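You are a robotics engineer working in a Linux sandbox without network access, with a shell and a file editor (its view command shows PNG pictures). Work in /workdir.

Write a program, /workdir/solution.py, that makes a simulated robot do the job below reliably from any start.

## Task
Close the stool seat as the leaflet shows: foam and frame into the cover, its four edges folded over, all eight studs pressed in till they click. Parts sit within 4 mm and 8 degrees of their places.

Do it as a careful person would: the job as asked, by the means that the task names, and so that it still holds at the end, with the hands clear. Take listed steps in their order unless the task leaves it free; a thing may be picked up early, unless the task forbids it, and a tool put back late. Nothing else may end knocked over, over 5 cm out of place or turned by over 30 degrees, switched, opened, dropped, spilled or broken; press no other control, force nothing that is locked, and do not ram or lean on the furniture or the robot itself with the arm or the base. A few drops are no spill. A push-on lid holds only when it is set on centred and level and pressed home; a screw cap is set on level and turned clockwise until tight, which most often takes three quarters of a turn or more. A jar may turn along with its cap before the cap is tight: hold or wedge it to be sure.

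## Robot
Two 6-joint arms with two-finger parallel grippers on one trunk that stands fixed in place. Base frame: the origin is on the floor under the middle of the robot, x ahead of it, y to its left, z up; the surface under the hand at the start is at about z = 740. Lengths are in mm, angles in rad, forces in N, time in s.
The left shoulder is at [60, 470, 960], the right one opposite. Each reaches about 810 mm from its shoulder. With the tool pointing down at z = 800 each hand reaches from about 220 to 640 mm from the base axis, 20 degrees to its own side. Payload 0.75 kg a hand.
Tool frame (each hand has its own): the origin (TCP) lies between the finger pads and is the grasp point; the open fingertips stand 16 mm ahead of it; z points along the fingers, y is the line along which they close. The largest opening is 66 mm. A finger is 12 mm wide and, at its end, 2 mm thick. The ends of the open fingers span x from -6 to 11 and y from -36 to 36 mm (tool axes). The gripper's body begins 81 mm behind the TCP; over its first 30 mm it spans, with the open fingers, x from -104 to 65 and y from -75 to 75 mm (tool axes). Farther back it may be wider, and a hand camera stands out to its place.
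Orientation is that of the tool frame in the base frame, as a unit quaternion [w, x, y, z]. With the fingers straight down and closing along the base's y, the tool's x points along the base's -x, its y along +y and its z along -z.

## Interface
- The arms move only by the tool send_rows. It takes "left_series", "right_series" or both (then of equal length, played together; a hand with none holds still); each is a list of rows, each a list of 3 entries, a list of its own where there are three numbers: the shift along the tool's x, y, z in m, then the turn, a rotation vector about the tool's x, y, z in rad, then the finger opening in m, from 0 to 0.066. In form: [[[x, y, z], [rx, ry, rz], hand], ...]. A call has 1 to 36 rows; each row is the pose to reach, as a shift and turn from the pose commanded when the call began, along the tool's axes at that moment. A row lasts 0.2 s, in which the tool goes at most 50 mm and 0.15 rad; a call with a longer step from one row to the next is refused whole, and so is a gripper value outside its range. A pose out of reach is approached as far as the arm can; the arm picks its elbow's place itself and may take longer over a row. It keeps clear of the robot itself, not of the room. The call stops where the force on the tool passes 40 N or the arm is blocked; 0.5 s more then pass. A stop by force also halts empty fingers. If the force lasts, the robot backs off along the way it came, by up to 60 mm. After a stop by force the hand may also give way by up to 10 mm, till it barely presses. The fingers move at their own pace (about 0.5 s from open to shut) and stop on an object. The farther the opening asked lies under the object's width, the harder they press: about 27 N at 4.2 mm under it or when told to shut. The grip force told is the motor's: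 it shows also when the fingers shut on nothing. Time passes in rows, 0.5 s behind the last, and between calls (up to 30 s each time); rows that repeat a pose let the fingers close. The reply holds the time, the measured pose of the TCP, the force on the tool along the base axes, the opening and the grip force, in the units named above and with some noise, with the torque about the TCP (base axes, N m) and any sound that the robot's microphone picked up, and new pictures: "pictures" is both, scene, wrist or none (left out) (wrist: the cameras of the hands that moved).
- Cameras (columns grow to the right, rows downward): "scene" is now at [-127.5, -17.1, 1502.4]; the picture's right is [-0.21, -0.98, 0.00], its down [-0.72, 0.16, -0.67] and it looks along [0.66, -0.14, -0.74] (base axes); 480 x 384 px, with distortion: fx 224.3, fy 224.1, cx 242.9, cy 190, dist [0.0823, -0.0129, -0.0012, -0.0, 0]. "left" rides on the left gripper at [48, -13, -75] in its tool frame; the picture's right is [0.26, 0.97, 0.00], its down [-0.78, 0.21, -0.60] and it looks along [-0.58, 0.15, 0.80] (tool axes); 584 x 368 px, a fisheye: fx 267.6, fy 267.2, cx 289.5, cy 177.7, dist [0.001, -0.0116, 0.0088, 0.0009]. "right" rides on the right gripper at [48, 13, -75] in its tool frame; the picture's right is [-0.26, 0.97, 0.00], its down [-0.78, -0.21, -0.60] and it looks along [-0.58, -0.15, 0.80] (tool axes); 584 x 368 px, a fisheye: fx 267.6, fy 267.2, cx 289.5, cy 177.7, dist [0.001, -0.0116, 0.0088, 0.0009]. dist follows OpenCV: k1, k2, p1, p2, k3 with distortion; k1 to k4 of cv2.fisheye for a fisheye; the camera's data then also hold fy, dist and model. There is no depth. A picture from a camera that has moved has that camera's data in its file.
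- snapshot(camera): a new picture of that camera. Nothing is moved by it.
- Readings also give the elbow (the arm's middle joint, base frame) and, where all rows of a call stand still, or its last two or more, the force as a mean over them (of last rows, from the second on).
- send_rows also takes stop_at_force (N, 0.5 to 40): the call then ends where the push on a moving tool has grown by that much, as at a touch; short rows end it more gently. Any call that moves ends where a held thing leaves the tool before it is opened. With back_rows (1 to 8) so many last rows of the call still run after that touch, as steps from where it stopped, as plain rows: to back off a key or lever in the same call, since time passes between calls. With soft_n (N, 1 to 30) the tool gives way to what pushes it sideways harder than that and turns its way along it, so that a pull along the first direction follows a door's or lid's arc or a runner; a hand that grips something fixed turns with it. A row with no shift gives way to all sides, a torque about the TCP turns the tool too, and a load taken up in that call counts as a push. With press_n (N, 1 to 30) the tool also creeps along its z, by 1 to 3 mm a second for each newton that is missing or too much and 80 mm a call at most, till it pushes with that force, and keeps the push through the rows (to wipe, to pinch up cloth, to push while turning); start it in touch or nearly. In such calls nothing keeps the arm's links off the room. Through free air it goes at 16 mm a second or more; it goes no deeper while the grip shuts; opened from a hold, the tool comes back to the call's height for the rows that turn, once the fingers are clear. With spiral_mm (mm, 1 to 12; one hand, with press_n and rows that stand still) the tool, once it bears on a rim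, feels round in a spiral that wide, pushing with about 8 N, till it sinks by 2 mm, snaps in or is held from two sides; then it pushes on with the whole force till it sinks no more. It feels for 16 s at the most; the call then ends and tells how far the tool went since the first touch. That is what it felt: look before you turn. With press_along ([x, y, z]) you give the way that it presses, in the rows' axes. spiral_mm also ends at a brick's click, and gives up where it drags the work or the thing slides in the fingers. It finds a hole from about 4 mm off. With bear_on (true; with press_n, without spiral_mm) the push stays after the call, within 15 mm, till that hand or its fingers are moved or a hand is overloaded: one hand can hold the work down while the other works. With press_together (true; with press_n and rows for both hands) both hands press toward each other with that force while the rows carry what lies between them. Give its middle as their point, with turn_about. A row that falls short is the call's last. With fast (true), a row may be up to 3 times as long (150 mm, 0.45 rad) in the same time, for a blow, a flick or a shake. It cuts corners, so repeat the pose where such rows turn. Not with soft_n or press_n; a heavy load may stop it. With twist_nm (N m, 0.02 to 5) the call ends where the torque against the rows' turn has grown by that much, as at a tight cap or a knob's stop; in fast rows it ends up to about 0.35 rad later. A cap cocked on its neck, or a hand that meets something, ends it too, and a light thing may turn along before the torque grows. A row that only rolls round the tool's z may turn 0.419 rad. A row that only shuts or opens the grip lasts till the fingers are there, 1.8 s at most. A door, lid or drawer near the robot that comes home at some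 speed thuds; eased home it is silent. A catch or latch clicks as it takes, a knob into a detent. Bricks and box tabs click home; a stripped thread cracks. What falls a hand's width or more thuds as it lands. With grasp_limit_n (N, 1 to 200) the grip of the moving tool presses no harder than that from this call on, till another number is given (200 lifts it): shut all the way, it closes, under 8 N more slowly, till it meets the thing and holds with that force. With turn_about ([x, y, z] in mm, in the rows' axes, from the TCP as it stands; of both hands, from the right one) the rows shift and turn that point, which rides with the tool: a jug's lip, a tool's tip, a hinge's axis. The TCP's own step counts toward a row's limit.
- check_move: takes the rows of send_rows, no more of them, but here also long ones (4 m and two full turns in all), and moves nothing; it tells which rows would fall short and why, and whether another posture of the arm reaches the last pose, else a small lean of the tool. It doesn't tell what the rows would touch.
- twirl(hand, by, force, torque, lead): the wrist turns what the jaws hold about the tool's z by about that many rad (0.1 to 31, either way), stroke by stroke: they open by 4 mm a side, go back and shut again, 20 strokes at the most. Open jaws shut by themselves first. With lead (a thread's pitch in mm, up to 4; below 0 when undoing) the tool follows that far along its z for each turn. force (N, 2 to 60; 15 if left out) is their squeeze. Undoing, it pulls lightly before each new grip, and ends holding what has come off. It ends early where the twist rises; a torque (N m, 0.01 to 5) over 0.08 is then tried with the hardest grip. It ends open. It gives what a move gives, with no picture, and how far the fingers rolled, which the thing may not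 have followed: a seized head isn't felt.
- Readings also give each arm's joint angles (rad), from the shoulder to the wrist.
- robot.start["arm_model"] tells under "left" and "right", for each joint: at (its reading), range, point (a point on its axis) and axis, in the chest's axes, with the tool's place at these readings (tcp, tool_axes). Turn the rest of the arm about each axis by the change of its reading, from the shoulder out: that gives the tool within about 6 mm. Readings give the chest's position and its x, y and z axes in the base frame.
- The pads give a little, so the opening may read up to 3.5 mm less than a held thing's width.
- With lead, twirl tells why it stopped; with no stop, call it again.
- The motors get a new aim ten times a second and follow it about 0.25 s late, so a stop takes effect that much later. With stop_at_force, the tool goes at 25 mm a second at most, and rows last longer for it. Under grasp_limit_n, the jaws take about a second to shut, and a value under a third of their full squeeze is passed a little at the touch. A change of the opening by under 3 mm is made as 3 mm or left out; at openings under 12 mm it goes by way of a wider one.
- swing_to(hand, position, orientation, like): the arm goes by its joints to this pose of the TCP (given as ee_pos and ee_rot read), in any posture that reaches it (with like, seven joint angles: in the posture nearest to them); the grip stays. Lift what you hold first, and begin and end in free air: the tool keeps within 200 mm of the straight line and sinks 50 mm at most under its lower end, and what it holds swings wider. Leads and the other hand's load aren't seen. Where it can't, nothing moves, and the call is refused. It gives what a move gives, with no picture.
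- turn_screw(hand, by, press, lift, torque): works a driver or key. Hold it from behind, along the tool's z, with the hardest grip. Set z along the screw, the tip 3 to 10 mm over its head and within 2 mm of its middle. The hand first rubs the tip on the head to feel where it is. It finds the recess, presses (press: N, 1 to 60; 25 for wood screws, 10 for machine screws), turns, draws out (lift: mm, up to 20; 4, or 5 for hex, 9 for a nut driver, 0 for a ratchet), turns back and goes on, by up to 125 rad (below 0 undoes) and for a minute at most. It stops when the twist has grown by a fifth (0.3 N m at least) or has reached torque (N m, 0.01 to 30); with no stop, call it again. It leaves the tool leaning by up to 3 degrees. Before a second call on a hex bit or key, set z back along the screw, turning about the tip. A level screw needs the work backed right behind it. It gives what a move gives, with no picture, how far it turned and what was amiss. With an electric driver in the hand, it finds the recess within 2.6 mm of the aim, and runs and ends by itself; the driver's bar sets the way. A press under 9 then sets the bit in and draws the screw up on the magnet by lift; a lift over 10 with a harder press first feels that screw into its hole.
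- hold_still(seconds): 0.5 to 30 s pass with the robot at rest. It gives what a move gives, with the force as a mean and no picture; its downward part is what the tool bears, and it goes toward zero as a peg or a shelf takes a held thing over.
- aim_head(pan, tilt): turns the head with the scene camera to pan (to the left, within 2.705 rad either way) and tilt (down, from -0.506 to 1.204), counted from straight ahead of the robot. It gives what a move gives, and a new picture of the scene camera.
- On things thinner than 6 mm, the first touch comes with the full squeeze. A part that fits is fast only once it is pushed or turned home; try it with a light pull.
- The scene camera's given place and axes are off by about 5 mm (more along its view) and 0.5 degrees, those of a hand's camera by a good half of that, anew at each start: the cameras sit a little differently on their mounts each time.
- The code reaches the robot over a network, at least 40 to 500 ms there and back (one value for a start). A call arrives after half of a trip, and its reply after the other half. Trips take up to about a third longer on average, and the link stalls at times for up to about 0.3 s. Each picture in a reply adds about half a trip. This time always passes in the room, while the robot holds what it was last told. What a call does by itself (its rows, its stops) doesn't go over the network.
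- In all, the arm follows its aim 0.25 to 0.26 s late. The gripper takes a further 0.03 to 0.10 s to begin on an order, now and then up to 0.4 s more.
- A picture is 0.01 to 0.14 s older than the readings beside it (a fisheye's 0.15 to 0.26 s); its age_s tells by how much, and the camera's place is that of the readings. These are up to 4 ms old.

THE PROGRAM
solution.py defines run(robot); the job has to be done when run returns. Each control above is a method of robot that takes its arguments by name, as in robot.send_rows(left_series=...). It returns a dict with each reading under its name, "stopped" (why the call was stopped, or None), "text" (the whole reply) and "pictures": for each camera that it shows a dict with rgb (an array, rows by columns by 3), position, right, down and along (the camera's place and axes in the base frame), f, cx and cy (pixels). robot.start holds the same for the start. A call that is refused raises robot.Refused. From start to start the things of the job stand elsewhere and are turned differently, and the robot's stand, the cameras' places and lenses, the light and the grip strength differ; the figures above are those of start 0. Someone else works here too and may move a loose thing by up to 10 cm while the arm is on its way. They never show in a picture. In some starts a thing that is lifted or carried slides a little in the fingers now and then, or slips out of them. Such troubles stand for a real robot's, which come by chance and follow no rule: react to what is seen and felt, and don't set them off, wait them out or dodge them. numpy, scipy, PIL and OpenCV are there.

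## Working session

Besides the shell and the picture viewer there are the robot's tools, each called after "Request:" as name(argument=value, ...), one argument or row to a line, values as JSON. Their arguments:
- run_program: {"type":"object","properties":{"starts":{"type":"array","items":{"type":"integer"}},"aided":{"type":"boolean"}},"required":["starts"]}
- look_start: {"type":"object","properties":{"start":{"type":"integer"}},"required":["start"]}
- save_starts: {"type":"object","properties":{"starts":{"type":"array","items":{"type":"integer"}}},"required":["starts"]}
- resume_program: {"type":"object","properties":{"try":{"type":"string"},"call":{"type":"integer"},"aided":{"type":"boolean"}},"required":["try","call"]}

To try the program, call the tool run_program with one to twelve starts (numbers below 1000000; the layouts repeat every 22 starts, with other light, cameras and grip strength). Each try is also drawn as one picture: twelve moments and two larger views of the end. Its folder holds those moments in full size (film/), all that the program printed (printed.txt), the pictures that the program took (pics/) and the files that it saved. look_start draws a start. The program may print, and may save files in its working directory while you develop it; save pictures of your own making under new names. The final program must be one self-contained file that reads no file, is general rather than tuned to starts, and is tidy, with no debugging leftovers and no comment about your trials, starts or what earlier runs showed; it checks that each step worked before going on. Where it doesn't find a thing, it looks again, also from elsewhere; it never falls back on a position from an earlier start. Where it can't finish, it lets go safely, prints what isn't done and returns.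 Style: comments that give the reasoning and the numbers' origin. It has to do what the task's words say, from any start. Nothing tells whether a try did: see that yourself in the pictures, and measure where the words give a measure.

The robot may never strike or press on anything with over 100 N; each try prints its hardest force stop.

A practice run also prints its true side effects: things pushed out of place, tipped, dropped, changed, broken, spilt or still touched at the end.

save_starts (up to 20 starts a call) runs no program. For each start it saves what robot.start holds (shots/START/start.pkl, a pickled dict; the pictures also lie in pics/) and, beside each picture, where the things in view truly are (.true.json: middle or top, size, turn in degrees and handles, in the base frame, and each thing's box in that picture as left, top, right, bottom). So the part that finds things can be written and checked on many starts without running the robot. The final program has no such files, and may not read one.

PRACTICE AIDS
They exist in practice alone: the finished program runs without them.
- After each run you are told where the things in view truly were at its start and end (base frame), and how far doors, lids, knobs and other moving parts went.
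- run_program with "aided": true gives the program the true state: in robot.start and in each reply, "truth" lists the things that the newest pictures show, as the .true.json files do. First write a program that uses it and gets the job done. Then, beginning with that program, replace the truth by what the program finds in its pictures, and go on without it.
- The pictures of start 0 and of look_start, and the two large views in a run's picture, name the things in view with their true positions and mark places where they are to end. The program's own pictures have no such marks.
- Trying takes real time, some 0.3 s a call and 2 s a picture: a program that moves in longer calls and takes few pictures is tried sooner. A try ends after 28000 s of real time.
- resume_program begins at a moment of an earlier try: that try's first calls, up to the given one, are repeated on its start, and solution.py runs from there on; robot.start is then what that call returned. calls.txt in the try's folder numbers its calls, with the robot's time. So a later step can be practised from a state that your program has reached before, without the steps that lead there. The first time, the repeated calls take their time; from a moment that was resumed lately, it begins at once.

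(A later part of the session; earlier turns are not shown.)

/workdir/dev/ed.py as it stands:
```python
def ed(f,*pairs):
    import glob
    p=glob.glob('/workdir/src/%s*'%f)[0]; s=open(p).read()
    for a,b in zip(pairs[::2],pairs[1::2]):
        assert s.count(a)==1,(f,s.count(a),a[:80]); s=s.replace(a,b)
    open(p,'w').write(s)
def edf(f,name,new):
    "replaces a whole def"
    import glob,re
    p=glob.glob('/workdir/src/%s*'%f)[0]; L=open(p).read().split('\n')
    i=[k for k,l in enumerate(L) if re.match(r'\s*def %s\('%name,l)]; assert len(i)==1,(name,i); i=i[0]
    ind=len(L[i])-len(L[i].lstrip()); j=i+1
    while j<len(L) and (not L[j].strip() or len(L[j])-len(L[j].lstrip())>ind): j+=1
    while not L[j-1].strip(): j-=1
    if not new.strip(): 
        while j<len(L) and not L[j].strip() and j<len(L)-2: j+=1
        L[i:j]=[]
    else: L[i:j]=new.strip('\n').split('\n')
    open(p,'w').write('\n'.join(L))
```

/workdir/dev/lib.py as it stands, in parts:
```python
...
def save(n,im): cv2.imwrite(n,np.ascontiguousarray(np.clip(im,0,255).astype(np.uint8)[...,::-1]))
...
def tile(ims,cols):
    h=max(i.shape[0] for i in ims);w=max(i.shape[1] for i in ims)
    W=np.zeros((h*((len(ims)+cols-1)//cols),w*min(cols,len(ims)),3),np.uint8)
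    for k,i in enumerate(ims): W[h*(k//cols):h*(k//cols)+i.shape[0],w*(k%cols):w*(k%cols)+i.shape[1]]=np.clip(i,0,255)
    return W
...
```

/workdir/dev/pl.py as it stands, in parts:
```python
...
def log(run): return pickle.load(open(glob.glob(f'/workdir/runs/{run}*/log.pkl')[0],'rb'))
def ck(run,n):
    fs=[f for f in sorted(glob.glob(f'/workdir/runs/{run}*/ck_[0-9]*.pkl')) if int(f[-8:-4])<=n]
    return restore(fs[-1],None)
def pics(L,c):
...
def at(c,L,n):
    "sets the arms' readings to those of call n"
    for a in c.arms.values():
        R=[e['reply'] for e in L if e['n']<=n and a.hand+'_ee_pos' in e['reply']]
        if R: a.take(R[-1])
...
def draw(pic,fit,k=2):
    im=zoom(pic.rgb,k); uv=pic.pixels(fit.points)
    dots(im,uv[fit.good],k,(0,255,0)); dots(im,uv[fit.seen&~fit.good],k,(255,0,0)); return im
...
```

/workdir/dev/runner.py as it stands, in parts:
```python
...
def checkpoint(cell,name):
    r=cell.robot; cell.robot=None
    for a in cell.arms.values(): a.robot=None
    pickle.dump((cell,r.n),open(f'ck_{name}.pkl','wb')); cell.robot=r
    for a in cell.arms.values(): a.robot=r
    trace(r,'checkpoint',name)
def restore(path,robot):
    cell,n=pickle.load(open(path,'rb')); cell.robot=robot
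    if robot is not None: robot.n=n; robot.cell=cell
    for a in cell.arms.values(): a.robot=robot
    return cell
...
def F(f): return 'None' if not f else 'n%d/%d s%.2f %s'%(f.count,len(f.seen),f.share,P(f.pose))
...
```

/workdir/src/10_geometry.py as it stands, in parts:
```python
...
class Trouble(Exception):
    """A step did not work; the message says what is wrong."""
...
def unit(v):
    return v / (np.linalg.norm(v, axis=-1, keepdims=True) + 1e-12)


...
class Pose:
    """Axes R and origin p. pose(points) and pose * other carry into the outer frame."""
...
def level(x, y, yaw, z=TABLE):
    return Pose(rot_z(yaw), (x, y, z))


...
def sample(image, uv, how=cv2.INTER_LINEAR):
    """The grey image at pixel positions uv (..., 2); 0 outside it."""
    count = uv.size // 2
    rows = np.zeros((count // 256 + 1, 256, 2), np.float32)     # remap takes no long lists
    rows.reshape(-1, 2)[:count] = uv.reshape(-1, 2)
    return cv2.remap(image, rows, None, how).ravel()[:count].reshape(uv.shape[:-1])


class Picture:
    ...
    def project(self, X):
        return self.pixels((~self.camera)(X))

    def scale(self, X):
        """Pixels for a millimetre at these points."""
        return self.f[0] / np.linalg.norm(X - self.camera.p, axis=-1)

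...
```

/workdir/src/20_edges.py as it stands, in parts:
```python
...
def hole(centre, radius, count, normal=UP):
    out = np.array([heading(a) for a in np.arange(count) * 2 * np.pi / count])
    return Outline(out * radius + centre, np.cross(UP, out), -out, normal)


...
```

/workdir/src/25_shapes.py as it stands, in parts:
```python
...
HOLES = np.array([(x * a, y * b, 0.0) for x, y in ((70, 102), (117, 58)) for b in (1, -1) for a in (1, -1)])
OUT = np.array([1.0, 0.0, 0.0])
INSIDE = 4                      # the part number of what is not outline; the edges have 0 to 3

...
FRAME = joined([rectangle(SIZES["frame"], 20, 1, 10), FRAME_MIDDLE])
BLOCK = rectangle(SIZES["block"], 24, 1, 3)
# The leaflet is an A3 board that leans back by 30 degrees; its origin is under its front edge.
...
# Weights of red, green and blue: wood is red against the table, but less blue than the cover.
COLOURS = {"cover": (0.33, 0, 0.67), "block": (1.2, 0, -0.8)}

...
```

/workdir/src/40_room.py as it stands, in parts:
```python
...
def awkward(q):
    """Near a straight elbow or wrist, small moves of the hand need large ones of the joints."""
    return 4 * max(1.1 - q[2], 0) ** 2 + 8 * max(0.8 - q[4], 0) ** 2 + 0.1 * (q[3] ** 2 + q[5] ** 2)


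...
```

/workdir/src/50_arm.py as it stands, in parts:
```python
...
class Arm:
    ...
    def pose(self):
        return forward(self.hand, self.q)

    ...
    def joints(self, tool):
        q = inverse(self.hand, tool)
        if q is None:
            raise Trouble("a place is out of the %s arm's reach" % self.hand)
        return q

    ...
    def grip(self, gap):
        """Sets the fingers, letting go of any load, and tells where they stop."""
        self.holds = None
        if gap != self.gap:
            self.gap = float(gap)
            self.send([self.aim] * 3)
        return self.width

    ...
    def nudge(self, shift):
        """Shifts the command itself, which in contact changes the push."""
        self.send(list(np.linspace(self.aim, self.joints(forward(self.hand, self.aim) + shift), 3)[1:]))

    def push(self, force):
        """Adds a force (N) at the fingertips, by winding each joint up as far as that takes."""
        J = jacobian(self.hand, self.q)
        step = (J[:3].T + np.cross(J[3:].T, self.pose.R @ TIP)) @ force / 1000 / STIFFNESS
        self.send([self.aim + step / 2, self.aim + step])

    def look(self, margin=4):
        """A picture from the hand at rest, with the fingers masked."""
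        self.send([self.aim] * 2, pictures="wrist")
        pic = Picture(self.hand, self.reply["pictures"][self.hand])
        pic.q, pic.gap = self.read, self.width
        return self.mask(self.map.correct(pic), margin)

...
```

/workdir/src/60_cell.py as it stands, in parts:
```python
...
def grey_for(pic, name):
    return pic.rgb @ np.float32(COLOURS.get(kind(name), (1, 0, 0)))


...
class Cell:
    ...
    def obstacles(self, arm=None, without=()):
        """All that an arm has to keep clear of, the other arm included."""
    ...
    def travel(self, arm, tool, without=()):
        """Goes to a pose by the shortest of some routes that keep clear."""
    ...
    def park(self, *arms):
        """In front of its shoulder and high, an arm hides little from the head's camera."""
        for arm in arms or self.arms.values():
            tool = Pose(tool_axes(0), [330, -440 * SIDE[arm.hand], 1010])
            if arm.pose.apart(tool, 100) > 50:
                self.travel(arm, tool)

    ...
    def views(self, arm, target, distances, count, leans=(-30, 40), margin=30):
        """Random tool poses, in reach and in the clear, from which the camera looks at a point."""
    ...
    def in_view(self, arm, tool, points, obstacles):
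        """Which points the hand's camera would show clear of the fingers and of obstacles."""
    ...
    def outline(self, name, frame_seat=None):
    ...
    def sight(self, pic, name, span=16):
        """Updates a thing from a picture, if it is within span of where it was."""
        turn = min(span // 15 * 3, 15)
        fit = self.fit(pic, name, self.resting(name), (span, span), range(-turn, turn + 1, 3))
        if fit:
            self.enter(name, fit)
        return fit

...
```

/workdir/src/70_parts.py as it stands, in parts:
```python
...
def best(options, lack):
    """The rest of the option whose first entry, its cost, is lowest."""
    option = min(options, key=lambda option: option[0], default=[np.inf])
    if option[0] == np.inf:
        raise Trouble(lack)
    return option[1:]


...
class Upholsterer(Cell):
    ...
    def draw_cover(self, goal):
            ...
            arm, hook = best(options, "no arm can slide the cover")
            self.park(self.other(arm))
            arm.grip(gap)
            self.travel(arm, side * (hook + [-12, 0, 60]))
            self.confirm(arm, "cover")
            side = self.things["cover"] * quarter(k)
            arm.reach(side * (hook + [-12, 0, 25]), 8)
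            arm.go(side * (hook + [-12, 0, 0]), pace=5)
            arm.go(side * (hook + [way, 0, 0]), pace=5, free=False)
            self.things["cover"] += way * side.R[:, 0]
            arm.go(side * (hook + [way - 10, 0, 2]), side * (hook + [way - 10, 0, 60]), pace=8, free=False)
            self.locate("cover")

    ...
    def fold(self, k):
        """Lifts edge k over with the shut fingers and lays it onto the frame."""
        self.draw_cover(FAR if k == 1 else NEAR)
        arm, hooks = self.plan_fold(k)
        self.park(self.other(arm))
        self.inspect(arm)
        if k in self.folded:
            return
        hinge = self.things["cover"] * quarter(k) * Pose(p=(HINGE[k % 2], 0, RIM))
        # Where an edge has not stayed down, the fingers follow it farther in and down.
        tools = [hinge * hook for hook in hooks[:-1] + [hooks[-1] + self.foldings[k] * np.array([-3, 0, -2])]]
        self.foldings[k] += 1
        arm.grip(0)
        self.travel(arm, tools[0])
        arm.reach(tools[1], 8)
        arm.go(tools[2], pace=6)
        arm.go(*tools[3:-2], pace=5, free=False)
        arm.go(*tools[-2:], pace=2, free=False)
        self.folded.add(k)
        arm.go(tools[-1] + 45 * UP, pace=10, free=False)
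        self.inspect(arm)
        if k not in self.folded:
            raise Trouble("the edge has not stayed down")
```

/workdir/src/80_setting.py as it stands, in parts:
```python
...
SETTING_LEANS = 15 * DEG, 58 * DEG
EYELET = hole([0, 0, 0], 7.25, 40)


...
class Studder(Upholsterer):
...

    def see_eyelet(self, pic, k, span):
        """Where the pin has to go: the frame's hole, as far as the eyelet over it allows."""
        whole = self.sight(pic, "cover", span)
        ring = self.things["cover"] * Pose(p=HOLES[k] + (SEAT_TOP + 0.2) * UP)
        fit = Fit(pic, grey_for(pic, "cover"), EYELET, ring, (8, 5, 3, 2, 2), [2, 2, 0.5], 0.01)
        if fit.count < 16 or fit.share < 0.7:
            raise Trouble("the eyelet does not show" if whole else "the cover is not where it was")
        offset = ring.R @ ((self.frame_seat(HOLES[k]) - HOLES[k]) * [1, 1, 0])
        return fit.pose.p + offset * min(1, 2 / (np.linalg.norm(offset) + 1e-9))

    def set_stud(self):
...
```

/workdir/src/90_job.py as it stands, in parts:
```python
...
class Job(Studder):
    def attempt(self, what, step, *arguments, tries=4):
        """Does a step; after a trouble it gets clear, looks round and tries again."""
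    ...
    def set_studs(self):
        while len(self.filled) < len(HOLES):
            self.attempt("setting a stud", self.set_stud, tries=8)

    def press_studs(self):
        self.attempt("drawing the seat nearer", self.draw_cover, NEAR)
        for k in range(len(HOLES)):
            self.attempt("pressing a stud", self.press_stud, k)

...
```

View /workdir/runs/047_start3/film.png

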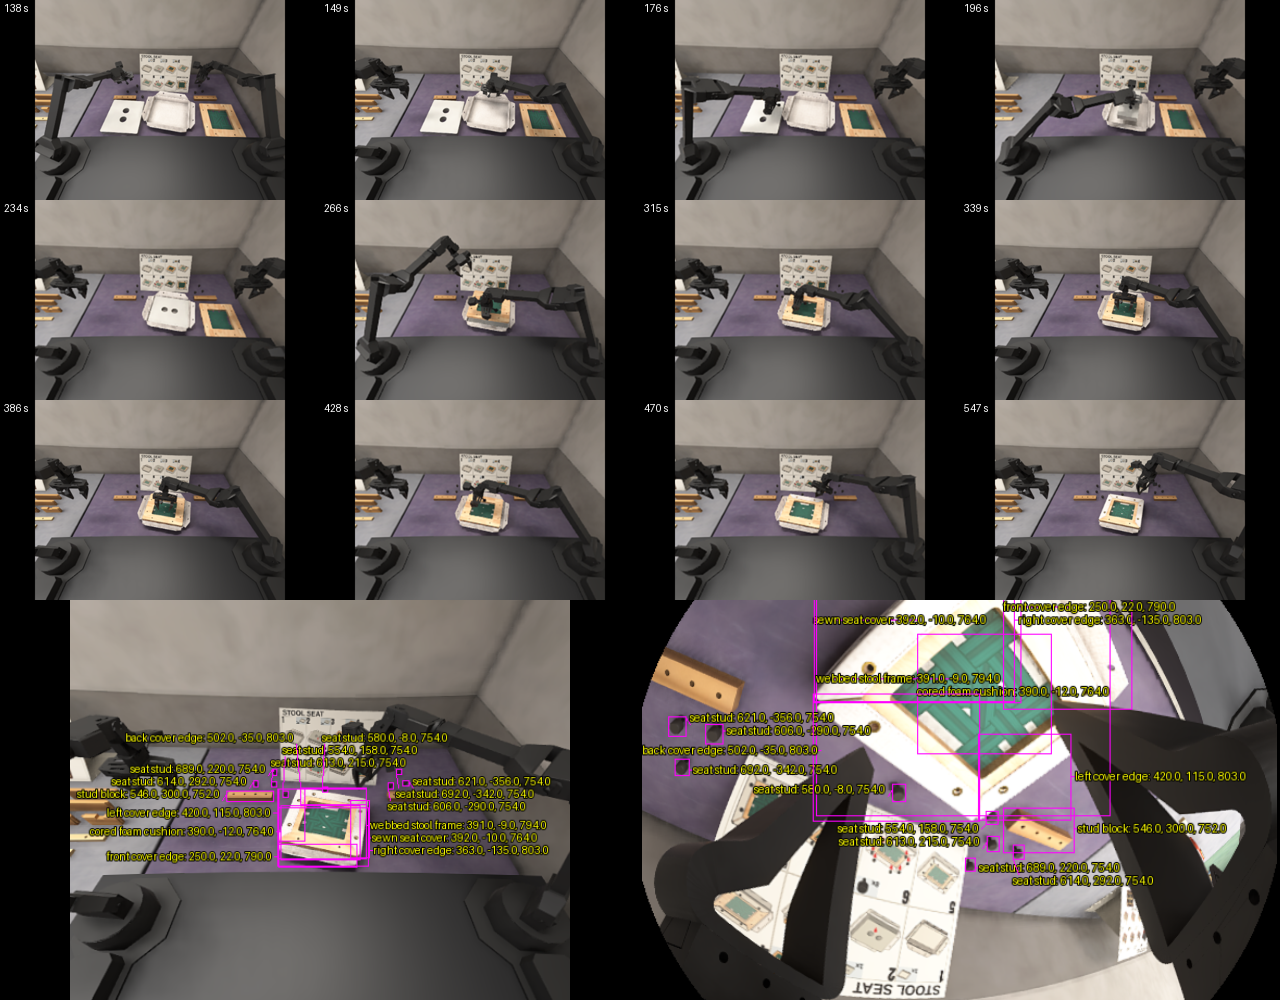

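```bash
cd /workdir/dev; cat > t1.py <<'E'
from pl import *
L=log('047'); c=ck('047',135); P_=pics(L,c)
ims=[]
for n,cov,fol in ((190,level(406.5,-27.6,78.5*DEG),set()),(218,level(393,-11.2,77.1*DEG),set()),(254,level(393,-11.2,77.1*DEG),{0,2,3})):
    at(c,L,n); c.things['cover']=cov; c.folded=set(fol)
    p=P_[n]
    for f in (set(fol),set(fol)|{1}):
        c.folded=f; fit=c.sight(p,'cover',30); print(n,f,F(fit),[(k,int((fit.good&(fit.part==k)).sum()),int((fit.seen&(fit.part==k)).sum())) for k in range(5)])
        if n!=218: ims.append(draw(p,fit,1.5))
save('/workdir/view/a.png',tile(ims,2))
E
python3 t1.py
```

```text
190 set() n217/374 s0.83 (406.2 -28.5 740.8 y78.4 t0.7) [(0, 28, 29), (1, 0, 13), (2, 54, 58), (3, 45, 67), (4, 90, 95)]
190 {1} n218/383 s0.73 (406.0 -28.4 741.0 y78.4 t0.7) [(0, 27, 29), (1, 0, 50), (2, 54, 58), (3, 48, 67), (4, 89, 95)]
218 set() n217/374 s0.84 (391.1 -12.8 740.1 y77.0 t0.7) [(0, 34, 34), (1, 3, 4), (2, 47, 52), (3, 58, 68), (4, 75, 100)]
218 {1} n216/383 s0.71 (390.9 -12.8 740.3 y77.0 t0.8) [(0, 34, 34), (1, 0, 50), (2, 47, 52), (3, 58, 68), (4, 77, 100)]
254 {0, 2, 3} n251/399 s0.87 (392.5 -12.2 741.3 y76.9 t0.8) [(0, 41, 44), (1, 40, 40), (2, 23, 33), (3, 58, 80), (4, 89, 92)]
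254 {0, 1, 2, 3} n230/408 s0.77 (391.5 -12.5 742.6 y77.0 t0.7) [(0, 44, 44), (1, 5, 52), (2, 24, 33), (3, 69, 80), (4, 88, 90)]
```

View /workdir/view/a.png

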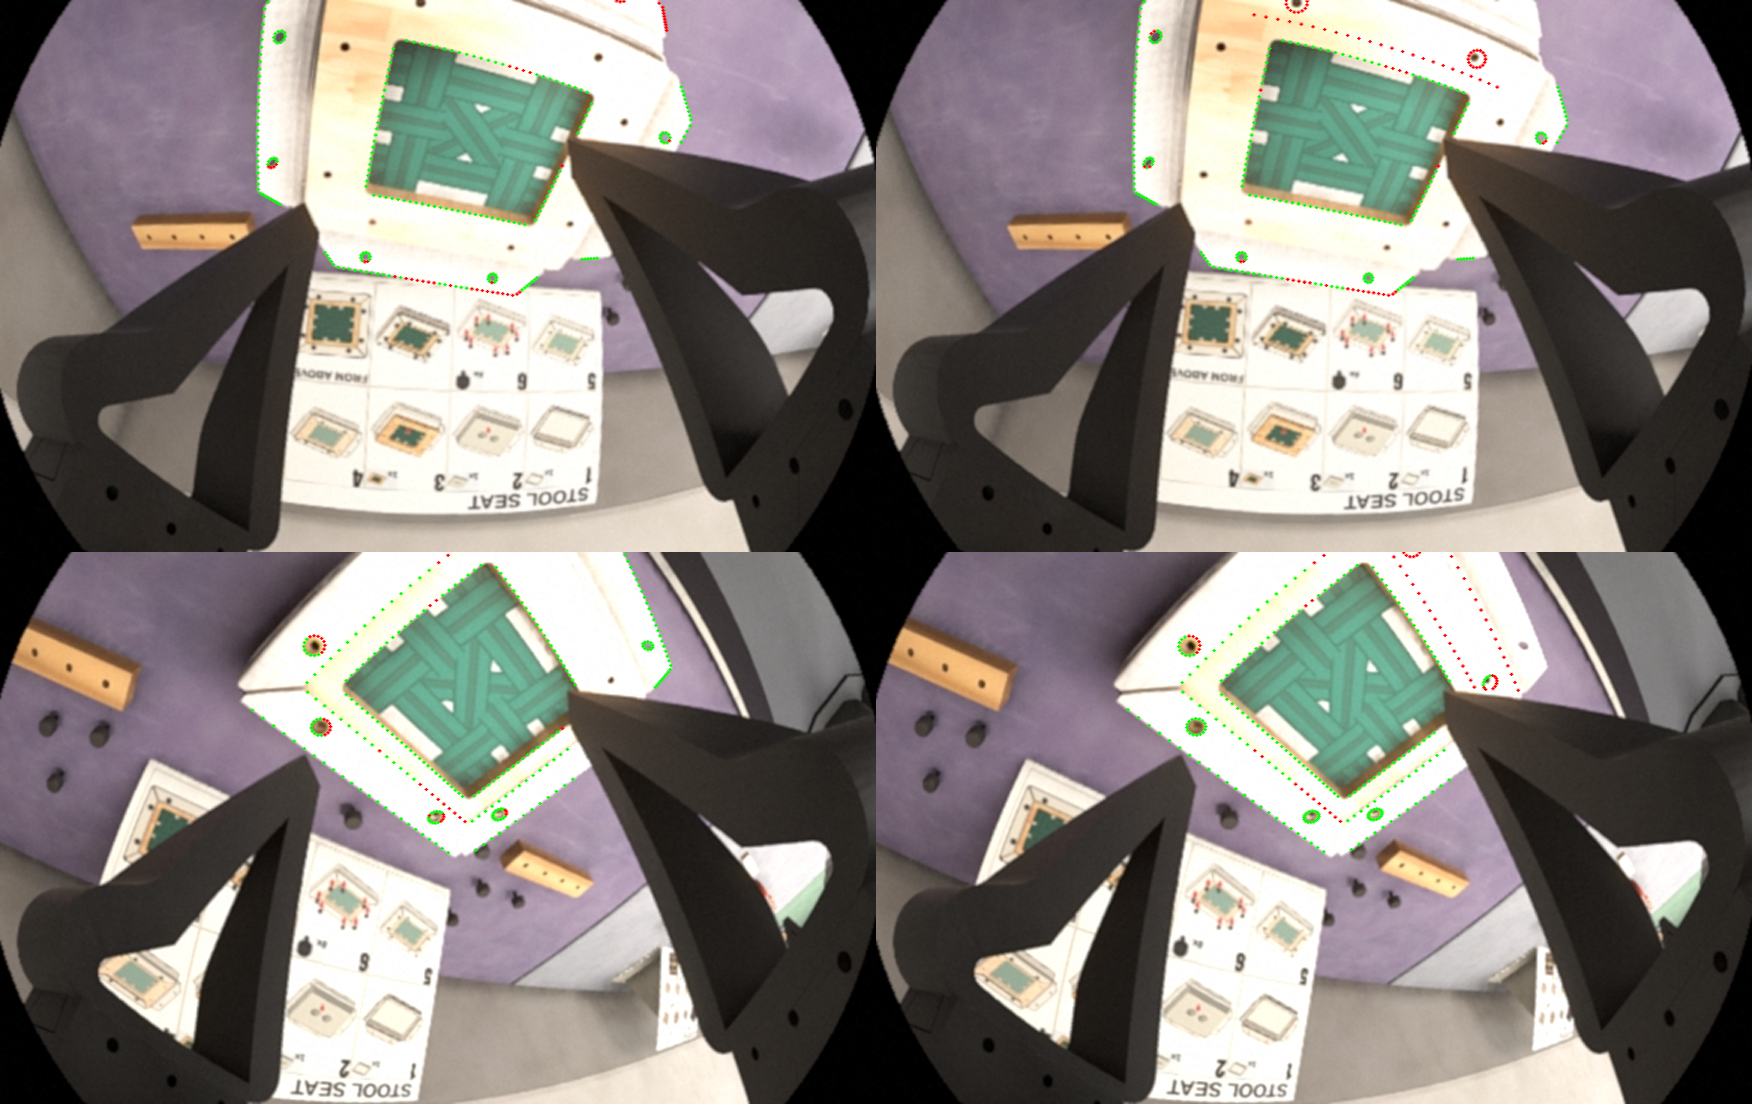

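```bash
cd /workdir/dev; cat > t1.py <<'E'
from ed import *
ed('50_arm','''    def push(self, force):''','''    def drive(self, tool, pace):
        """Goes to a pose against a load, adding to the command what the joints give."""
        way = unit(tool.p - self.pose.p)
        self.go(tool, pace=pace, free=False)
        for _ in range(5):
            short = (tool(TIP) - self.pose(TIP)) @ way
            if short < 1.5 or self.force @ way < -30:
                break
            self.nudge(min(short + 1, 8) * way)

    def push(self, force):''')
ed('70_parts','''arm.go(side * (hook + [way, 0, 0]), pace=5, free=False)''','''arm.drive(side * (hook + [way, 0, 0]), 5)''')
edf('70_parts','inspect','''
    def eyelet(self, k):
        return self.things["cover"] * Pose(p=HOLES[k] + (SEAT_TOP + 0.2) * UP)

    def fit_eyelet(self, pic, k):
        """The fit of the dark ring round hole k, which shows only where the edge is down."""
        fit = Fit(pic, grey_for(pic, "cover"), EYELET, self.eyelet(k), np.maximum(
            np.array([4, 2.5, 0, 0]) * pic.scale(self.eyelet(k).p), 2), [2, 2, 0.5], 0.01)
        return fit if fit.count >= 16 and fit.share > 0.7 else None

    def inspect(self, arm, k):
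        """Looks at the cover from above, and tells whether edge k is down."""
        points = self.things["cover"](self.outline("cover").points[::3] + UP)
        rings = np.vstack([self.eyelet(j)(2 * EYELET.points[::10] + UP) for j in EDGE_HOLES[k]])
        hiding = self.obstacles(arm, ("cover", "studs"))
        options = [(awkward(arm.joints(tool)) / 20 - sum(self.in_view(arm, tool, p, hiding).mean() for p in (points, rings)), tool)
                   for tool in self.views(arm, self.things["cover"](60 * UP), (250, 320), 400, (-20, 10))]
        arm.grip(66)
        self.travel(arm, *best(options, "no place to look at the cover from"))
        pic = arm.look()
        if not self.sight(pic, "cover", 30):
            self.folded ^= {k}
            if not self.sight(pic, "cover", 30):
                self.folded ^= {k}
                raise Trouble("the cover is not where it was")
        down = any(self.fit_eyelet(pic, j) for j in EDGE_HOLES[k])
        self.folded = self.folded - {k} | ({k} if down else set())
        fit = Fit(pic, grey_for(pic, "cover"), self.outline("cover", Pose(p=SEATS["frame"] * UP)), self.things["cover"],
                  (4, 3, 2, 2), 4, 0.7, warp=frame_shifted, play=[2, 2, DEG])
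        self.frame_seat = level(*fit.x[7:], SEATS["frame"])
        return down
''')
ed('70_parts','''        self.inspect(arm)
        if k in self.folded:
            return''','''        if self.inspect(arm, k):
            return''','''        self.inspect(arm)
        if k not in self.folded:
            raise''','''        if not self.inspect(arm, k):
            raise''')
ed('80_setting','EYELET = hole([0, 0, 0], 7.25, 40)\n','')
edf('80_setting','see_eyelet','''
    def see_eyelet(self, pic, k, span):
        """Where the pin has to go: the frame's hole, as far as the eyelet over it allows."""
        whole = self.sight(pic, "cover", span)
        fit = self.fit_eyelet(pic, k)
        if not fit:
            raise Trouble("the eyelet does not show" if whole else "the cover is not where it was")
        offset = self.things["cover"].R @ ((self.frame_seat(HOLES[k]) - HOLES[k]) * [1, 1, 0])
        return fit.pose.p + offset * min(1, 2 / (np.linalg.norm(offset) + 1e-9))
''')
ed('25_shapes','OUT = np.array([1.0, 0.0, 0.0])\n','EDGE_HOLES = (4, 6), (0, 1), (5, 7), (2, 3)\nOUT = np.array([1.0, 0.0, 0.0])\n','BLOCK = rect','EYELET = hole([0, 0, 0], 7.25, 40)\nBLOCK = rect')
E
python3 t1.py; cat > t1.py <<'E'
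from pl import *
print(HOLES)
L=log('047'); c=ck('047',135); P_=pics(L,c)
for n,cov,fol in ((190,level(406.5,-27.6,78.5*DEG),set()),(218,level(393,-11.2,77.1*DEG),set()),(228,level(393,-11.2,77.1*DEG),{3}),(241,level(393,-11.2,77.1*DEG),{0,3}),(254,level(393,-11.2,77.1*DEG),{0,2,3})):
    at(c,L,n); c.things['cover']=cov; c.folded=set(fol)
    p=P_[n]; c.sight(p,'cover',30)
    print(n,fol,[[(lambda f:f and (f.count,round(f.share,2),f.x[:2].round(1)))(c.fit_eyelet(p,j)) for j in EDGE_HOLES[k]] for k in range(4)])
E
python3 t1.py
cat > exp.py <<'E'
def experiment(robot):
    c=restore('/workdir/runs/047_start3/ck_0135.pkl',robot)
    for k in 1,3,0,2: c.attempt('fold',c.fold,k,tries=2)
    checkpoint(c,'%04d'%robot.n)
    for i in range(2): c.attempt('stud',c.set_stud,tries=2)
    checkpoint(c,'%04d'%robot.n)
E
head -3 ../runs/047_start3/calls.txt; tail -2 ../runs/047_start3/calls.txt
```

```text
[[  70.  102.    0.]
 [ -70.  102.    0.]
 [  70. -102.    0.]
 [ -70. -102.    0.]
 [ 117.   58.    0.]
 [-117.   58.    0.]
 [ 117.  -58.    0.]
 [-117.  -58.    0.]]
190 set() [[None, None], [None, None], [None, None], [None, None]]
218 set() [[None, None], [None, None], [None, None], [None, None]]
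228 {3} [[None, None], [None, None], [None, None], [(40, np.float64(1.0), array([-0.4, -0.5])), (40, np.float64(1.0), array([-0.7, -0.9]))]]
241 {0, 3} [[None, (40, np.float64(1.0), array([-0.6, -1. ]))], [None, None], [None, None], [(40, np.float64(1.0), array([-0.7, -0.5])), None]]
254 {0, 2, 3} [[None, (40, np.float64(1.0), array([-1.1, -0.8]))], [None, None], [None, None], [(40, np.float64(1.0), array([-1.5, -0.6])), (40, np.float64(1.0), array([-0.9, -0.6]))]]
1 1.3 s aim_head
2 4.1 s send_rows
3 4.9 s swing_to
253 546.2 s send_rows
254 547.2 s send_rows
```

```bash
cd /workdir/dev; cat > t1.py <<'E'
from pl import *
L=log('047'); c=ck('047',135); P_=pics(L,c); ims=[]
for n,cov,fol in ((228,level(393,-11.2,77.1*DEG),{3}),(241,level(393,-11.2,77.1*DEG),{0,3}),(254,level(393,-11.2,77.1*DEG),{0,2,3})):
    at(c,L,n); c.things['cover']=cov; c.folded=set(fol)
    p=P_[n]; c.sight(p,'cover',30)
    for k in fol:
      for j in EDGE_HOLES[k]:
        fit = Fit(p, grey_for(p, "cover"), EYELET, c.eyelet(j), np.maximum(np.array([4, 2.5, 0, 0]) * p.scale(c.eyelet(j).p), 2), [2, 2, 0.5], 0.01)
        print(n,j,F(fit),fit.x[:3])
        u=p.project(c.eyelet(j).p).astype(int); K=7
        im=np.pad(draw(p,fit,K),((30*K,30*K),(30*K,30*K),(0,0)))
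        if 0<=u[1]<368: ims.append(im[(u[1]+12)*K:(u[1]+48)*K,(u[0]+12)*K:(u[0]+48)*K])
save('/workdir/view/a.png',tile(ims,6))
E
python3 t1.py
```

```text
228 2 n40/40 s1.00 (506.6 32.2 808.7 y76.8 t1.0) [-0.44 -0.45 -0.05]
228 3 n40/40 s1.00 (475.1 -104.4 810.9 y76.8 t1.0) [-0.67 -0.89 -0.06]
241 4 n8/40 s0.20 (362.0 114.6 807.9 y76.9 t1.1) [-1.54  0.29 -0.04]
241 6 n40/40 s1.00 (476.4 88.9 810.1 y76.9 t1.1) [-0.61 -0.99  0.  ]
241 2 n40/40 s1.00 (508.0 33.2 810.8 y76.9 t1.1) [-0.66 -0.49  0.01]
241 3 n0/40 s0.00 (475.9 -102.4 810.2 y76.9 t1.1) [0. 0. 0.]
254 4 n0/40 s0.00 (361.9 115.6 807.8 y76.9 t0.8) [0. 0. 0.]
254 6 n40/40 s1.00 (475.4 88.1 809.1 y76.9 t0.8) [-1.09 -0.84 -0.08]
254 5 n0/40 s0.00 (308.9 -112.3 809.8 y76.9 t0.8) [0. 0. 0.]
254 7 n24/40 s0.60 (422.8 -139.1 811.1 y76.9 t0.8) [-0.33 -1.05 -0.03]
254 2 n40/40 s1.00 (507.3 32.0 810.0 y76.9 t0.8) [-1.5  -0.6  -0.09]
254 3 n40/40 s1.00 (475.7 -103.7 811.2 y76.9 t0.8) [-0.87 -0.55 -0.04]
```

View /workdir/view/a.png

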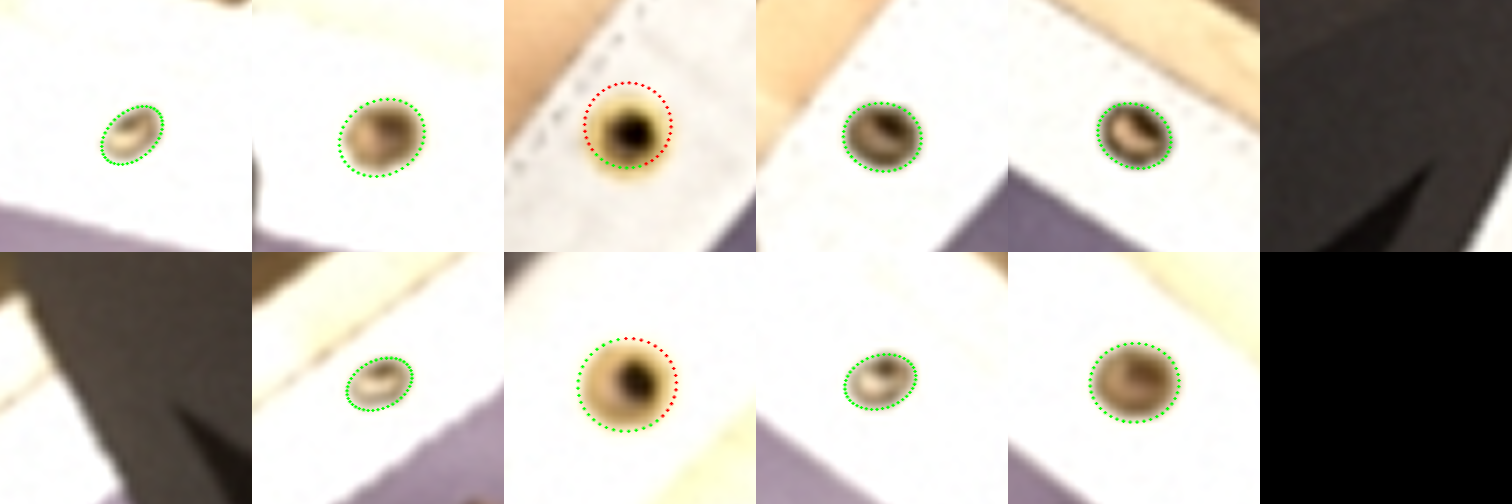

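```bash
cd /workdir/dev; cat > t2.py <<'E'
from ed import *
edf('70_parts','fit_eyelet','''
    def fit_eyelet(self, pic, k):
        """The fit of the brass ring round hole k, which shows only where the edge is down."""
        ring, grey = self.eyelet(k), grey_for(pic, "eyelet")
        # Levelled off, so that the black hole within a shining ring makes no edge.
        grey = np.maximum(grey, 0.45 * np.median(sample(grey, pic.project(ring(1.4 * EYELET.points)))))
        fit = Fit(pic, grey, EYELET, ring, np.maximum(np.array([4, 2.5, 0, 0]) * pic.scale(ring.p), 2), [2, 2, 0.5], 0.01)
        return fit if fit.count >= 16 and fit.share > 0.7 else None
''')
ed('25_shapes','''"block": (1.2, 0, -0.8)}''','''"block": (1.2, 0, -0.8), "eyelet": (-1, 0, 2)}''')
E
python3 t2.py; cat > t1.py <<'E'
from pl import *
L=log('047'); c=ck('047',135); P_=pics(L,c); ims=[]
for n,cov,fol in ((190,level(406.5,-27.6,78.5*DEG),set()),(218,level(393,-11.2,77.1*DEG),set()),(228,level(393,-11.2,77.1*DEG),{3}),(241,level(393,-11.2,77.1*DEG),{0,3}),(254,level(393,-11.2,77.1*DEG),{0,2,3})):
    at(c,L,n); c.things['cover']=cov; c.folded=set(fol)
    p=P_[n]; c.sight(p,'cover',30)
    print(n,fol,[[(lambda f:f and (f.count,f.x[[0,1,6]].round(1)))(c.fit_eyelet(p,j)) for j in EDGE_HOLES[k]] for k in range(4)])
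E
python3 t1.py
```

```text
190 set() [[None, None], [None, None], [None, None], [None, None]]
218 set() [[None, None], [None, None], [None, None], [None, None]]
228 {3} [[None, None], [None, None], [None, None], [(40, array([-0.4, -0.1,  0.2])), (40, array([-0.4, -0.5,  0.1]))]]
241 {0, 3} [[(40, array([-0.3, -1.3, -0.5])), (40, array([-0.5, -0.7, -0.1]))], [None, None], [None, None], [(40, array([-0.6, -0.3, -0.2])), None]]
254 {0, 2, 3} [[None, (40, array([-1.1, -0.5,  0. ]))], [None, None], [None, (40, array([-0.1, -1.2, -0.1]))], [(40, array([-1.4, -0.2,  0. ])), (40, array([-0.7, -0.3, -0.1]))]]
```

Request:
resume_program(
  try="047_start3",
  call=135,
  aided=true,
)

```text
start 3: the program ran to its end; ended at 626 s after 160 calls; force stops 0; side effects: none; picture: runs/048_start3/film.png
truly, at the start (base frame, mm): sewn seat cover middle [394.0, -57.0, 764.0], turned -101.0 degrees; cored foam cushion middle [360.0, 262.0, 760.0], turned -4.0 degrees; webbed stool frame middle [344.0, -415.0, 750.0], turned -2.0 degrees; seat stud middle [689.0, 220.0, 754.0], turned -39.0 degrees; seat stud middle [613.0, 215.0, 754.0], turned -160.0 degrees; seat stud middle [614.0, 292.0, 754.0], turned -133.0 degrees; seat stud middle [554.0, 158.0, 754.0], turned -42.0 degrees; seat stud middle [692.0, -342.0, 754.0], turned 0.0 degrees; seat stud middle [621.0, -356.0, 754.0], turned -108.0 degrees; seat stud middle [606.0, -290.0, 754.0], turned -31.0 degrees; right cover edge middle [365.0, -215.0, 790.0], turned to 132.0 degrees (shut 0.0, open 140.0); notched rail middle [418.0, 785.0, 764.0], turned -90.0 degrees; front cover edge middle [251.0, -30.0, 790.0], turned to 132.0 degrees (shut 0.0, open 140.0); back cover edge middle [537.0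, -84.0, 790.0], turned to 132.0 degrees (shut 0.0, open 140.0); long cleat middle [353.0, 872.0, 746.0], turned -90.0 degrees; stud block middle [546.0, -360.0, 752.0], turned -90.0 degrees
truly, at the end (base frame, mm): sewn seat cover middle [383.0, -15.0, 764.0], turned -103.0 degrees; cored foam cushion middle [381.0, -16.0, 764.0], turned -103.0 degrees; webbed stool frame middle [382.0, -13.0, 794.0], turned 77.0 degrees; seat stud middle [689.0, 220.0, 754.0], turned -39.0 degrees; seat stud middle [613.0, 215.0, 754.0], turned -160.0 degrees; seat stud middle [351.0, 114.0, 807.0], turned -75.0 degrees; seat stud middle [465.0, 88.0, 807.0], turned 20.0 degrees; seat stud middle [580.0, -8.0, 754.0], turned -102.0 degrees; seat stud middle [692.0, -342.0, 754.0], turned 0.0 degrees; seat stud middle [621.0, -356.0, 754.0], turned -108.0 degrees; seat stud middle [606.0, -290.0, 754.0], turned -31.0 degrees; left cover edge middle [411.0, 110.0, 803.0], turned to -0.0 degrees (shut 0.0, open 140.0); front cover edge middle [273.0, 11.0, 803.0], turned to -0.0 degrees (shut 0.0, open 140.0); back cover edge middle [492.0, -40.0, 803.0], turned to -0.0 degrees (shut 0.0, open 140.0); right cover edge middle [354.0, -139.0, 803.0], turned to -0.0 degrees (shut 0.0, open 140.0); stud block middle [546.0, 300.0, 752.0], turned -90.0 degrees
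truly, parts that move: right cover edge turns from 0 (shut) to 140 (open) degrees: 132 at the start, -0 to 132.8 on the way, -0 at the end; front cover edge turns from 0 (shut) to 140 (open) degrees: 132 at the start, -0 to 132.4 on the way, -0 at the end; back cover edge turns from 0 (shut) to 140 (open) degrees: 132 at the start, -0 to 132.5 on the way, -0 at the end; left cover edge turns from 0 (shut) to 140 (open) degrees: 132 at the start, -0 to 132.6 on the way, -0 at the end
calls 295 pics 28 real 240 s cpu 10
```

```bash
cd /workdir; cat runs/048_start3/printed.txt; cut -c1-230 runs/048_start3/trace.txt | grep -v "grip ->.* 66 6"
```

```text
calls 295 pics 28 real 240 s cpu 10
 135 checkpoint 0135
 135 fold 1
 135   draw_cover [403.   0. 740.]
 138     sight -> cover n100/374 s0.82 (400.4 -57.8 739.9 y79.4 t0.3)T(399 -58 764 y-101 t0)
 149     locate -> cover(409.8 -20.4 740.4 y78.5 t0.0)T(408 -20 764 y-101 t0)
 151     sight -> cover n162/374 s0.93 (409.7 -19.1 740.8 y78.6 t0.4)T(408 -20 764 y-101 t0)
 163     locate -> cover(403.5 -19.7 740.3 y78.0 t0.0)T(402 -19 764 y-102 t0)
 165     sight -> cover n241/374 s0.97 (403.0 -20.1 740.1 y78.0 t0.4)T(402 -19 764 y-102 t0)
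 165   inspect -> set() seat(1.1 0.7 44.0 y0.1 t0.0)T(401 -17 794 y78 t0)T(400 -21 764 y-102 t0)[('right', 132.4), ('left ', 132.4), ('back ', 132.4), ('front', 132.4)]
 166   grip -> right 0 0.0 at [ 348.4   -89.99 1001.86] F[ 6.8 10.1  0.9]
 171   !! heard thud stopped None fold
 175     sight -> cover n221/383 s0.86 (403.2 -20.3 740.4 y78.0 t0.1)T(402 -19 764 y-102 t0)
 175   inspect -> {1} seat(1.9 1.2 44.0 y0.1 t0.0)T(401 -17 794 y78 t0)T(401 -20 764 y-102 t0)[('right', 132.5), ('left ', 132.5), ('back ', 132.5), ('front', -0.0)]
 175 checkpoint 0175
 175 fold 3
 175   draw_cover [364.   0. 740.]
 177     sight -> cover n187/383 s0.87 (403.0 -19.5 740.3 y78.3 t0.2)T(402 -19 764 y-102 t0)
 184     locate -> cover(384.7 -16.2 740.3 y76.9 t0.0)T(382 -15 764 y-103 t0)
 186     sight -> cover n232/383 s0.90 (384.1 -16.8 740.8 y77.2 t0.3)T(382 -15 764 y-103 t0)
 186   inspect -> {1} seat(1.2 1.0 44.0 y-0.1 t0.0)T(381 -14 794 y77 t0)T(380 -17 764 y-103 t0)[('right', 132.6), ('left ', 132.5), ('back ', 132.5), ('front', -0.0)]
 187   grip -> right 0 0.0 at [298.59 -79.35 999.75] F[ 4.6 11.2  1.5]
 195   !! heard thud stopped None fold
 199     sight -> cover n248/392 s0.95 (383.2 -17.4 740.4 y77.1 t0.4)T(382 -15 764 y-103 t0)
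 199   inspect -> {1, 3} seat(1.2 1.4 44.0 y-0.0 t0.0)T(381 -13 794 y77 t0)T(381 -17 764 y-103 t0)[('right', 132.7), ('left ', 132.6), ('back ', -0.0), ('front', -0.0)]
 199 checkpoint 0199
 199 fold 0
 199   draw_cover [364.   0. 740.]
 202     sight -> cover n237/392 s0.88 (384.3 -15.2 741.3 y77.0 t0.3)T(382 -15 764 y-103 t0)
 202   inspect -> {1, 3} seat(0.7 1.4 44.0 y-0.1 t0.0)T(381 -13 794 y77 t0)T(381 -17 764 y-103 t0)[('right', 132.7), ('left ', 132.6), ('back ', -0.0), ('front', -0.0)]
 203   grip -> left 0 0.0 at [327.    71.93 966.06] F[-7.2  7.2 -1.7]
 209   !! heard thud stopped None fold
 213     sight -> cover n236/400 s0.87 (384.1 -15.7 739.9 y76.9 t0.4)T(382 -15 764 y-103 t0)
 213   inspect -> {0, 1, 3} seat(1.2 1.6 44.0 y-0.0 t0.0)T(381 -14 794 y77 t0)T(381 -17 764 y-103 t0)[('right', 132.8), ('left ', -0.0), ('back ', -0.0), ('front', -0.0)]
 213 checkpoint 0213
 213 fold 2
 213   draw_cover [364.   0. 740.]
 216     sight -> cover n250/400 s0.92 (383.9 -16.4 741.4 y77.0 t0.5)T(382 -15 764 y-103 t0)
 216   inspect -> {0, 1, 3} seat(0.7 1.5 44.0 y0.1 t0.0)T(381 -14 794 y77 t0)T(381 -17 764 y-103 t0)[('right', 132.8), ('left ', -0.0), ('back ', -0.0), ('front', -0.0)]
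 217   grip -> right 0 0.0 at [296.81  -5.5  992.44] F[-3.1 -6.7  0.6]
 224   !! heard thud stopped None fold
 228     sight -> cover n287/408 s0.97 (383.7 -16.1 741.4 y77.1 t0.3)T(383 -15 764 y-103 t0)
 228   inspect -> {0, 1, 2, 3} seat(0.8 1.5 44.0 y-0.0 t0.0)T(382 -13 794 y77 t0)T(381 -16 764 y-103 t0)[('right', -0.0), ('left ', -0.0), ('back ', -0.0), ('front', -0.0)]
 228 checkpoint 0228
 228 checkpoint 0228
 228 set_stud
 228   take_stud
 230     grip -> left 36 35.7 at [325.91 439.84 996.96] F[ 0.1  0.4 -2.7]
 232       note_studs -> 6 known; (694 218 764 t0 p11) (558 157 764 t0 p6)
 232     see_stud -> stud(558.0 156.8 763.5 y112.9 t0.2) sure=True pin=6T(554 158 754 t0)
 237       note_studs -> 7 known; (693 219 764 t0 p13) (558 157 764 t0 p8) (618 214 764 t0 p9)
 237     see_stud -> stud(558.3 157.2 764.0 y112.9 t0.1) sure=True pin=8T(554 158 754 t0)
 245     grip -> left 0 18.5 at [560.09 154.29 762.57] F[-13.7   5.6   2.4]
 247   see_held -> held[ 4.09  0.14 12.79] lean 25.7 world(556.7 170.2 854.7 y-75.1 t0.7) tip[556.83 170.41 833.66]T(553 172 845 t1)
 247   plan_setting -> [6, -0.23476023014718195]
 249   see_held -> held[ 3.96  0.2  13.39] lean 25.8 world(466.4 85.1 865.3 y-13.5 t0.3) tip[466.3   85.16 844.26]T(463 86 857 t0)
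 249     sight -> cover n102/408 s0.79 (385.2 -15.8 742.3 y77.0 t0.3)T(383 -15 764 y-103 t0)
 249   see_eyelet -> [466.83  86.39 809.87]
 256   see_held -> held[ 3.86  0.25 13.67] lean 25.8 world(466.5 84.9 836.5 y-13.3 t0.4) tip[466.48  84.76 815.54]T(462 86 829 t0)
 256     sight -> cover NoneT(383 -15 764 y-103 t0)
 256   see_eyelet -> [466.91  86.87 809.95]
 263   see_held -> held[ 4.05  0.19 13.26] lean 25.3 world(465.1 85.7 835.3 y-13.5 t1.0) tip[465.17  85.3  814.27]T(461 86 827 t1)
 263     sight -> cover NoneT(383 -15 764 y-103 t0)
 263   see_eyelet -> [466.77  87.03 809.93]
 268   see_held -> held[ 3.87  0.25 13.63] lean 25.7 world(467.0 86.7 836.3 y-13.3 t1.2) tip[466.77  87.02 815.27]T(463 88 828 t1)
 268     sight -> cover NoneT(383 -15 764 y-103 t0)
 268   see_eyelet -> [467.18  86.67 809.96]
 270   grip -> left 36 35.5 at [469.31  87.62 816.18] F[ 2.4 -3.1  3.5]
 272     sight -> cover n103/408 s0.79 (385.4 -16.0 742.9 y76.9 t0.6)T(383 -15 764 y-103 t0)
 272   see_seated -> [468.47  86.06 821.84]T(464 88 807 t0)
 272 checkpoint 0272
 272 set_stud
 272   take_stud
 272     grip -> left 36 35.5 at [458.13  90.83 859.53] F[ 2.8 -3.3 -4.9]
 274         sight -> block left n41/72 s1.00 (550.9 296.2 741.8 y89.7 t0.0)
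 274       note_studs -> 5 known; (619 290 764 t1 p6)
 274     see_stud -> stud(618.7 290.0 764.0 y127.8 t0.7) sure=True pin=6T(614 292 754 t0)
 277         sight -> block left n32/72 s1.00 (551.4 296.1 742.2 y89.8 t0.1)
 277       note_studs -> 6 known; (697 214 763 t0 p14) (619 291 765 t0 p7)
 277     see_stud -> stud(618.9 290.8 765.0 y127.8 t0.3) sure=True pin=7T(614 292 754 t0)
 280     grip -> left 0 18.4 at [620.74 289.55 761.76] F[-6.7  2.8  3. ]
 282   see_held -> held[ 2.5   0.06 12.86] lean 25.1 world(613.7 302.3 854.7 y-59.8 t0.4) tip[613.62 302.43 833.66]T(609 304 844 t0)
 282   plan_setting -> [4, -0.007953627948037001]
 284   see_held -> held[ 2.54  0.18 13.  ] lean 25.2 world(355.9 109.9 867.3 y-0.5 t0.8) tip[355.84 109.64 846.26]T(353 110 860 t0)
 284     sight -> cover n88/408 s0.96 (386.9 -14.7 739.8 y77.1 t0.5)T(383 -15 764 y-103 t0)
 284   see_eyelet -> [354.52 113.5  807.38]
 291   see_held -> held[ 2.4   0.16 13.31] lean 25.3 world(355.6 113.2 833.8 y-0.6 t0.2) tip[355.62 113.21 812.81]T(352 113 827 t1)
 291     sight -> cover NoneT(383 -15 764 y-103 t0)
 291   see_eyelet -> [354.87 113.71 807.53]
 293   grip -> left 36 35.5 at [357.16 113.28 813.78] F[ 2.4 -3.3  3.6]
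 295     sight -> cover NoneT(383 -15 764 y-103 t0)
 295   see_seated -> [355.42 113.77 819.87]T(351 114 807 t0)
 295 checkpoint 0295
```

```bash
cd /workdir/dev; cat > exp.py <<'E'
def experiment(robot):
    c=restore('/workdir/runs/048_start3/ck_0295.pkl',robot)
    c.set_studs()
    checkpoint(c,'%04d'%robot.n)
    c.press_studs(); c.park()
E
```

```text
(no output)
```

Request:
resume_program(
  try="048_start3",
  call=295,
  aided=true,
)

```text
start 3: the program ran to its end; ended at 846 s after 118 calls; force stops 0; side effects: wseat stud0 is still touched; picture: runs/049_start3/film.png
truly, at the start (base frame, mm): sewn seat cover middle [394.0, -57.0, 764.0], turned -101.0 degrees; cored foam cushion middle [360.0, 262.0, 760.0], turned -4.0 degrees; webbed stool frame middle [344.0, -415.0, 750.0], turned -2.0 degrees; seat stud middle [689.0, 220.0, 754.0], turned -39.0 degrees; seat stud middle [613.0, 215.0, 754.0], turned -160.0 degrees; seat stud middle [614.0, 292.0, 754.0], turned -133.0 degrees; seat stud middle [554.0, 158.0, 754.0], turned -42.0 degrees; seat stud middle [692.0, -342.0, 754.0], turned 0.0 degrees; seat stud middle [621.0, -356.0, 754.0], turned -108.0 degrees; seat stud middle [606.0, -290.0, 754.0], turned -31.0 degrees; right cover edge middle [365.0, -215.0, 790.0], turned to 132.0 degrees (shut 0.0, open 140.0); notched rail middle [418.0, 785.0, 764.0], turned -90.0 degrees; front cover edge middle [251.0, -30.0, 790.0], turned to 132.0 degrees (shut 0.0, open 140.0); back cover edge middle [537.0, -84.0, 790.0], turned to 132.0 degrees (shut 0.0, open 140.0); long cleat middle [353.0, 872.0, 746.0], turned -90.0 degrees; stud block middle [546.0, -360.0, 752.0], turned -90.0 degrees
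truly, at the end (base frame, mm): sewn seat cover middle [383.0, -15.0, 764.0], turned -103.0 degrees; cored foam cushion middle [381.0, -17.0, 764.0], turned -103.0 degrees; webbed stool frame middle [382.0, -13.0, 794.0], turned 77.0 degrees; seat stud middle [497.0, 31.0, 854.0], turned -8.0 degrees; seat stud middle [497.0, 32.0, 807.0], turned 161.0 degrees; seat stud middle [351.0, 114.0, 807.0], turned -75.0 degrees; seat stud middle [465.0, 87.0, 807.0], turned 20.0 degrees; seat stud middle [580.0, -8.0, 754.0], turned -102.0 degrees; seat stud middle [692.0, -342.0, 754.0], turned 0.0 degrees; seat stud middle [412.0, -140.0, 807.0], turned 14.0 degrees; seat stud middle [606.0, -290.0, 754.0], turned -31.0 degrees; back cover edge middle [492.0, -40.0, 803.0], turned to -0.0 degrees (shut 0.0, open 140.0); left cover edge middle [411.0, 110.0, 803.0], turned to -0.0 degrees (shut 0.0, open 140.0); right cover edge middle [354.0, -139.0, 803.0], turned to -0.0 degrees (shut 0.0, open 140.0); front cover edge middle [273.0, 11.0, 803.0], turned to -0.0 degrees (shut 0.0, open 140.0); leaflet middle [729.0, -29.0, 873.0], turned -94.0 degrees
truly, parts that move: right cover edge turns from 0 (shut) to 140 (open) degrees: 132 at the start, -0 to 132.8 on the way, -0 at the end; front cover edge turns from 0 (shut) to 140 (open) degrees: 132 at the start, -0 to 132.4 on the way, -0 at the end; back cover edge turns from 0 (shut) to 140 (open) degrees: 132 at the start, -0 to 132.5 on the way, -0 at the end; left cover edge turns from 0 (shut) to 140 (open) degrees: 132.3 at the start, -0 to 132.6 on the way, -0 at the end
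setting a stud: a stud is not in its hole
setting a stud: no grip takes a stud
setting a stud: the cover is not where it was
setting a stud: the cover is not where it was
setting a stud: the cover is not where it was
setting a stud: the cover is not where it was
setting a stud: the cover is not where it was
setting a stud: the cover is not where it was
setting a stud: the cover is not where it was
setting a stud: the cover is not where it was
GAVE UP setting a stud
calls 413 pics 39 real 244 s cpu 12
```

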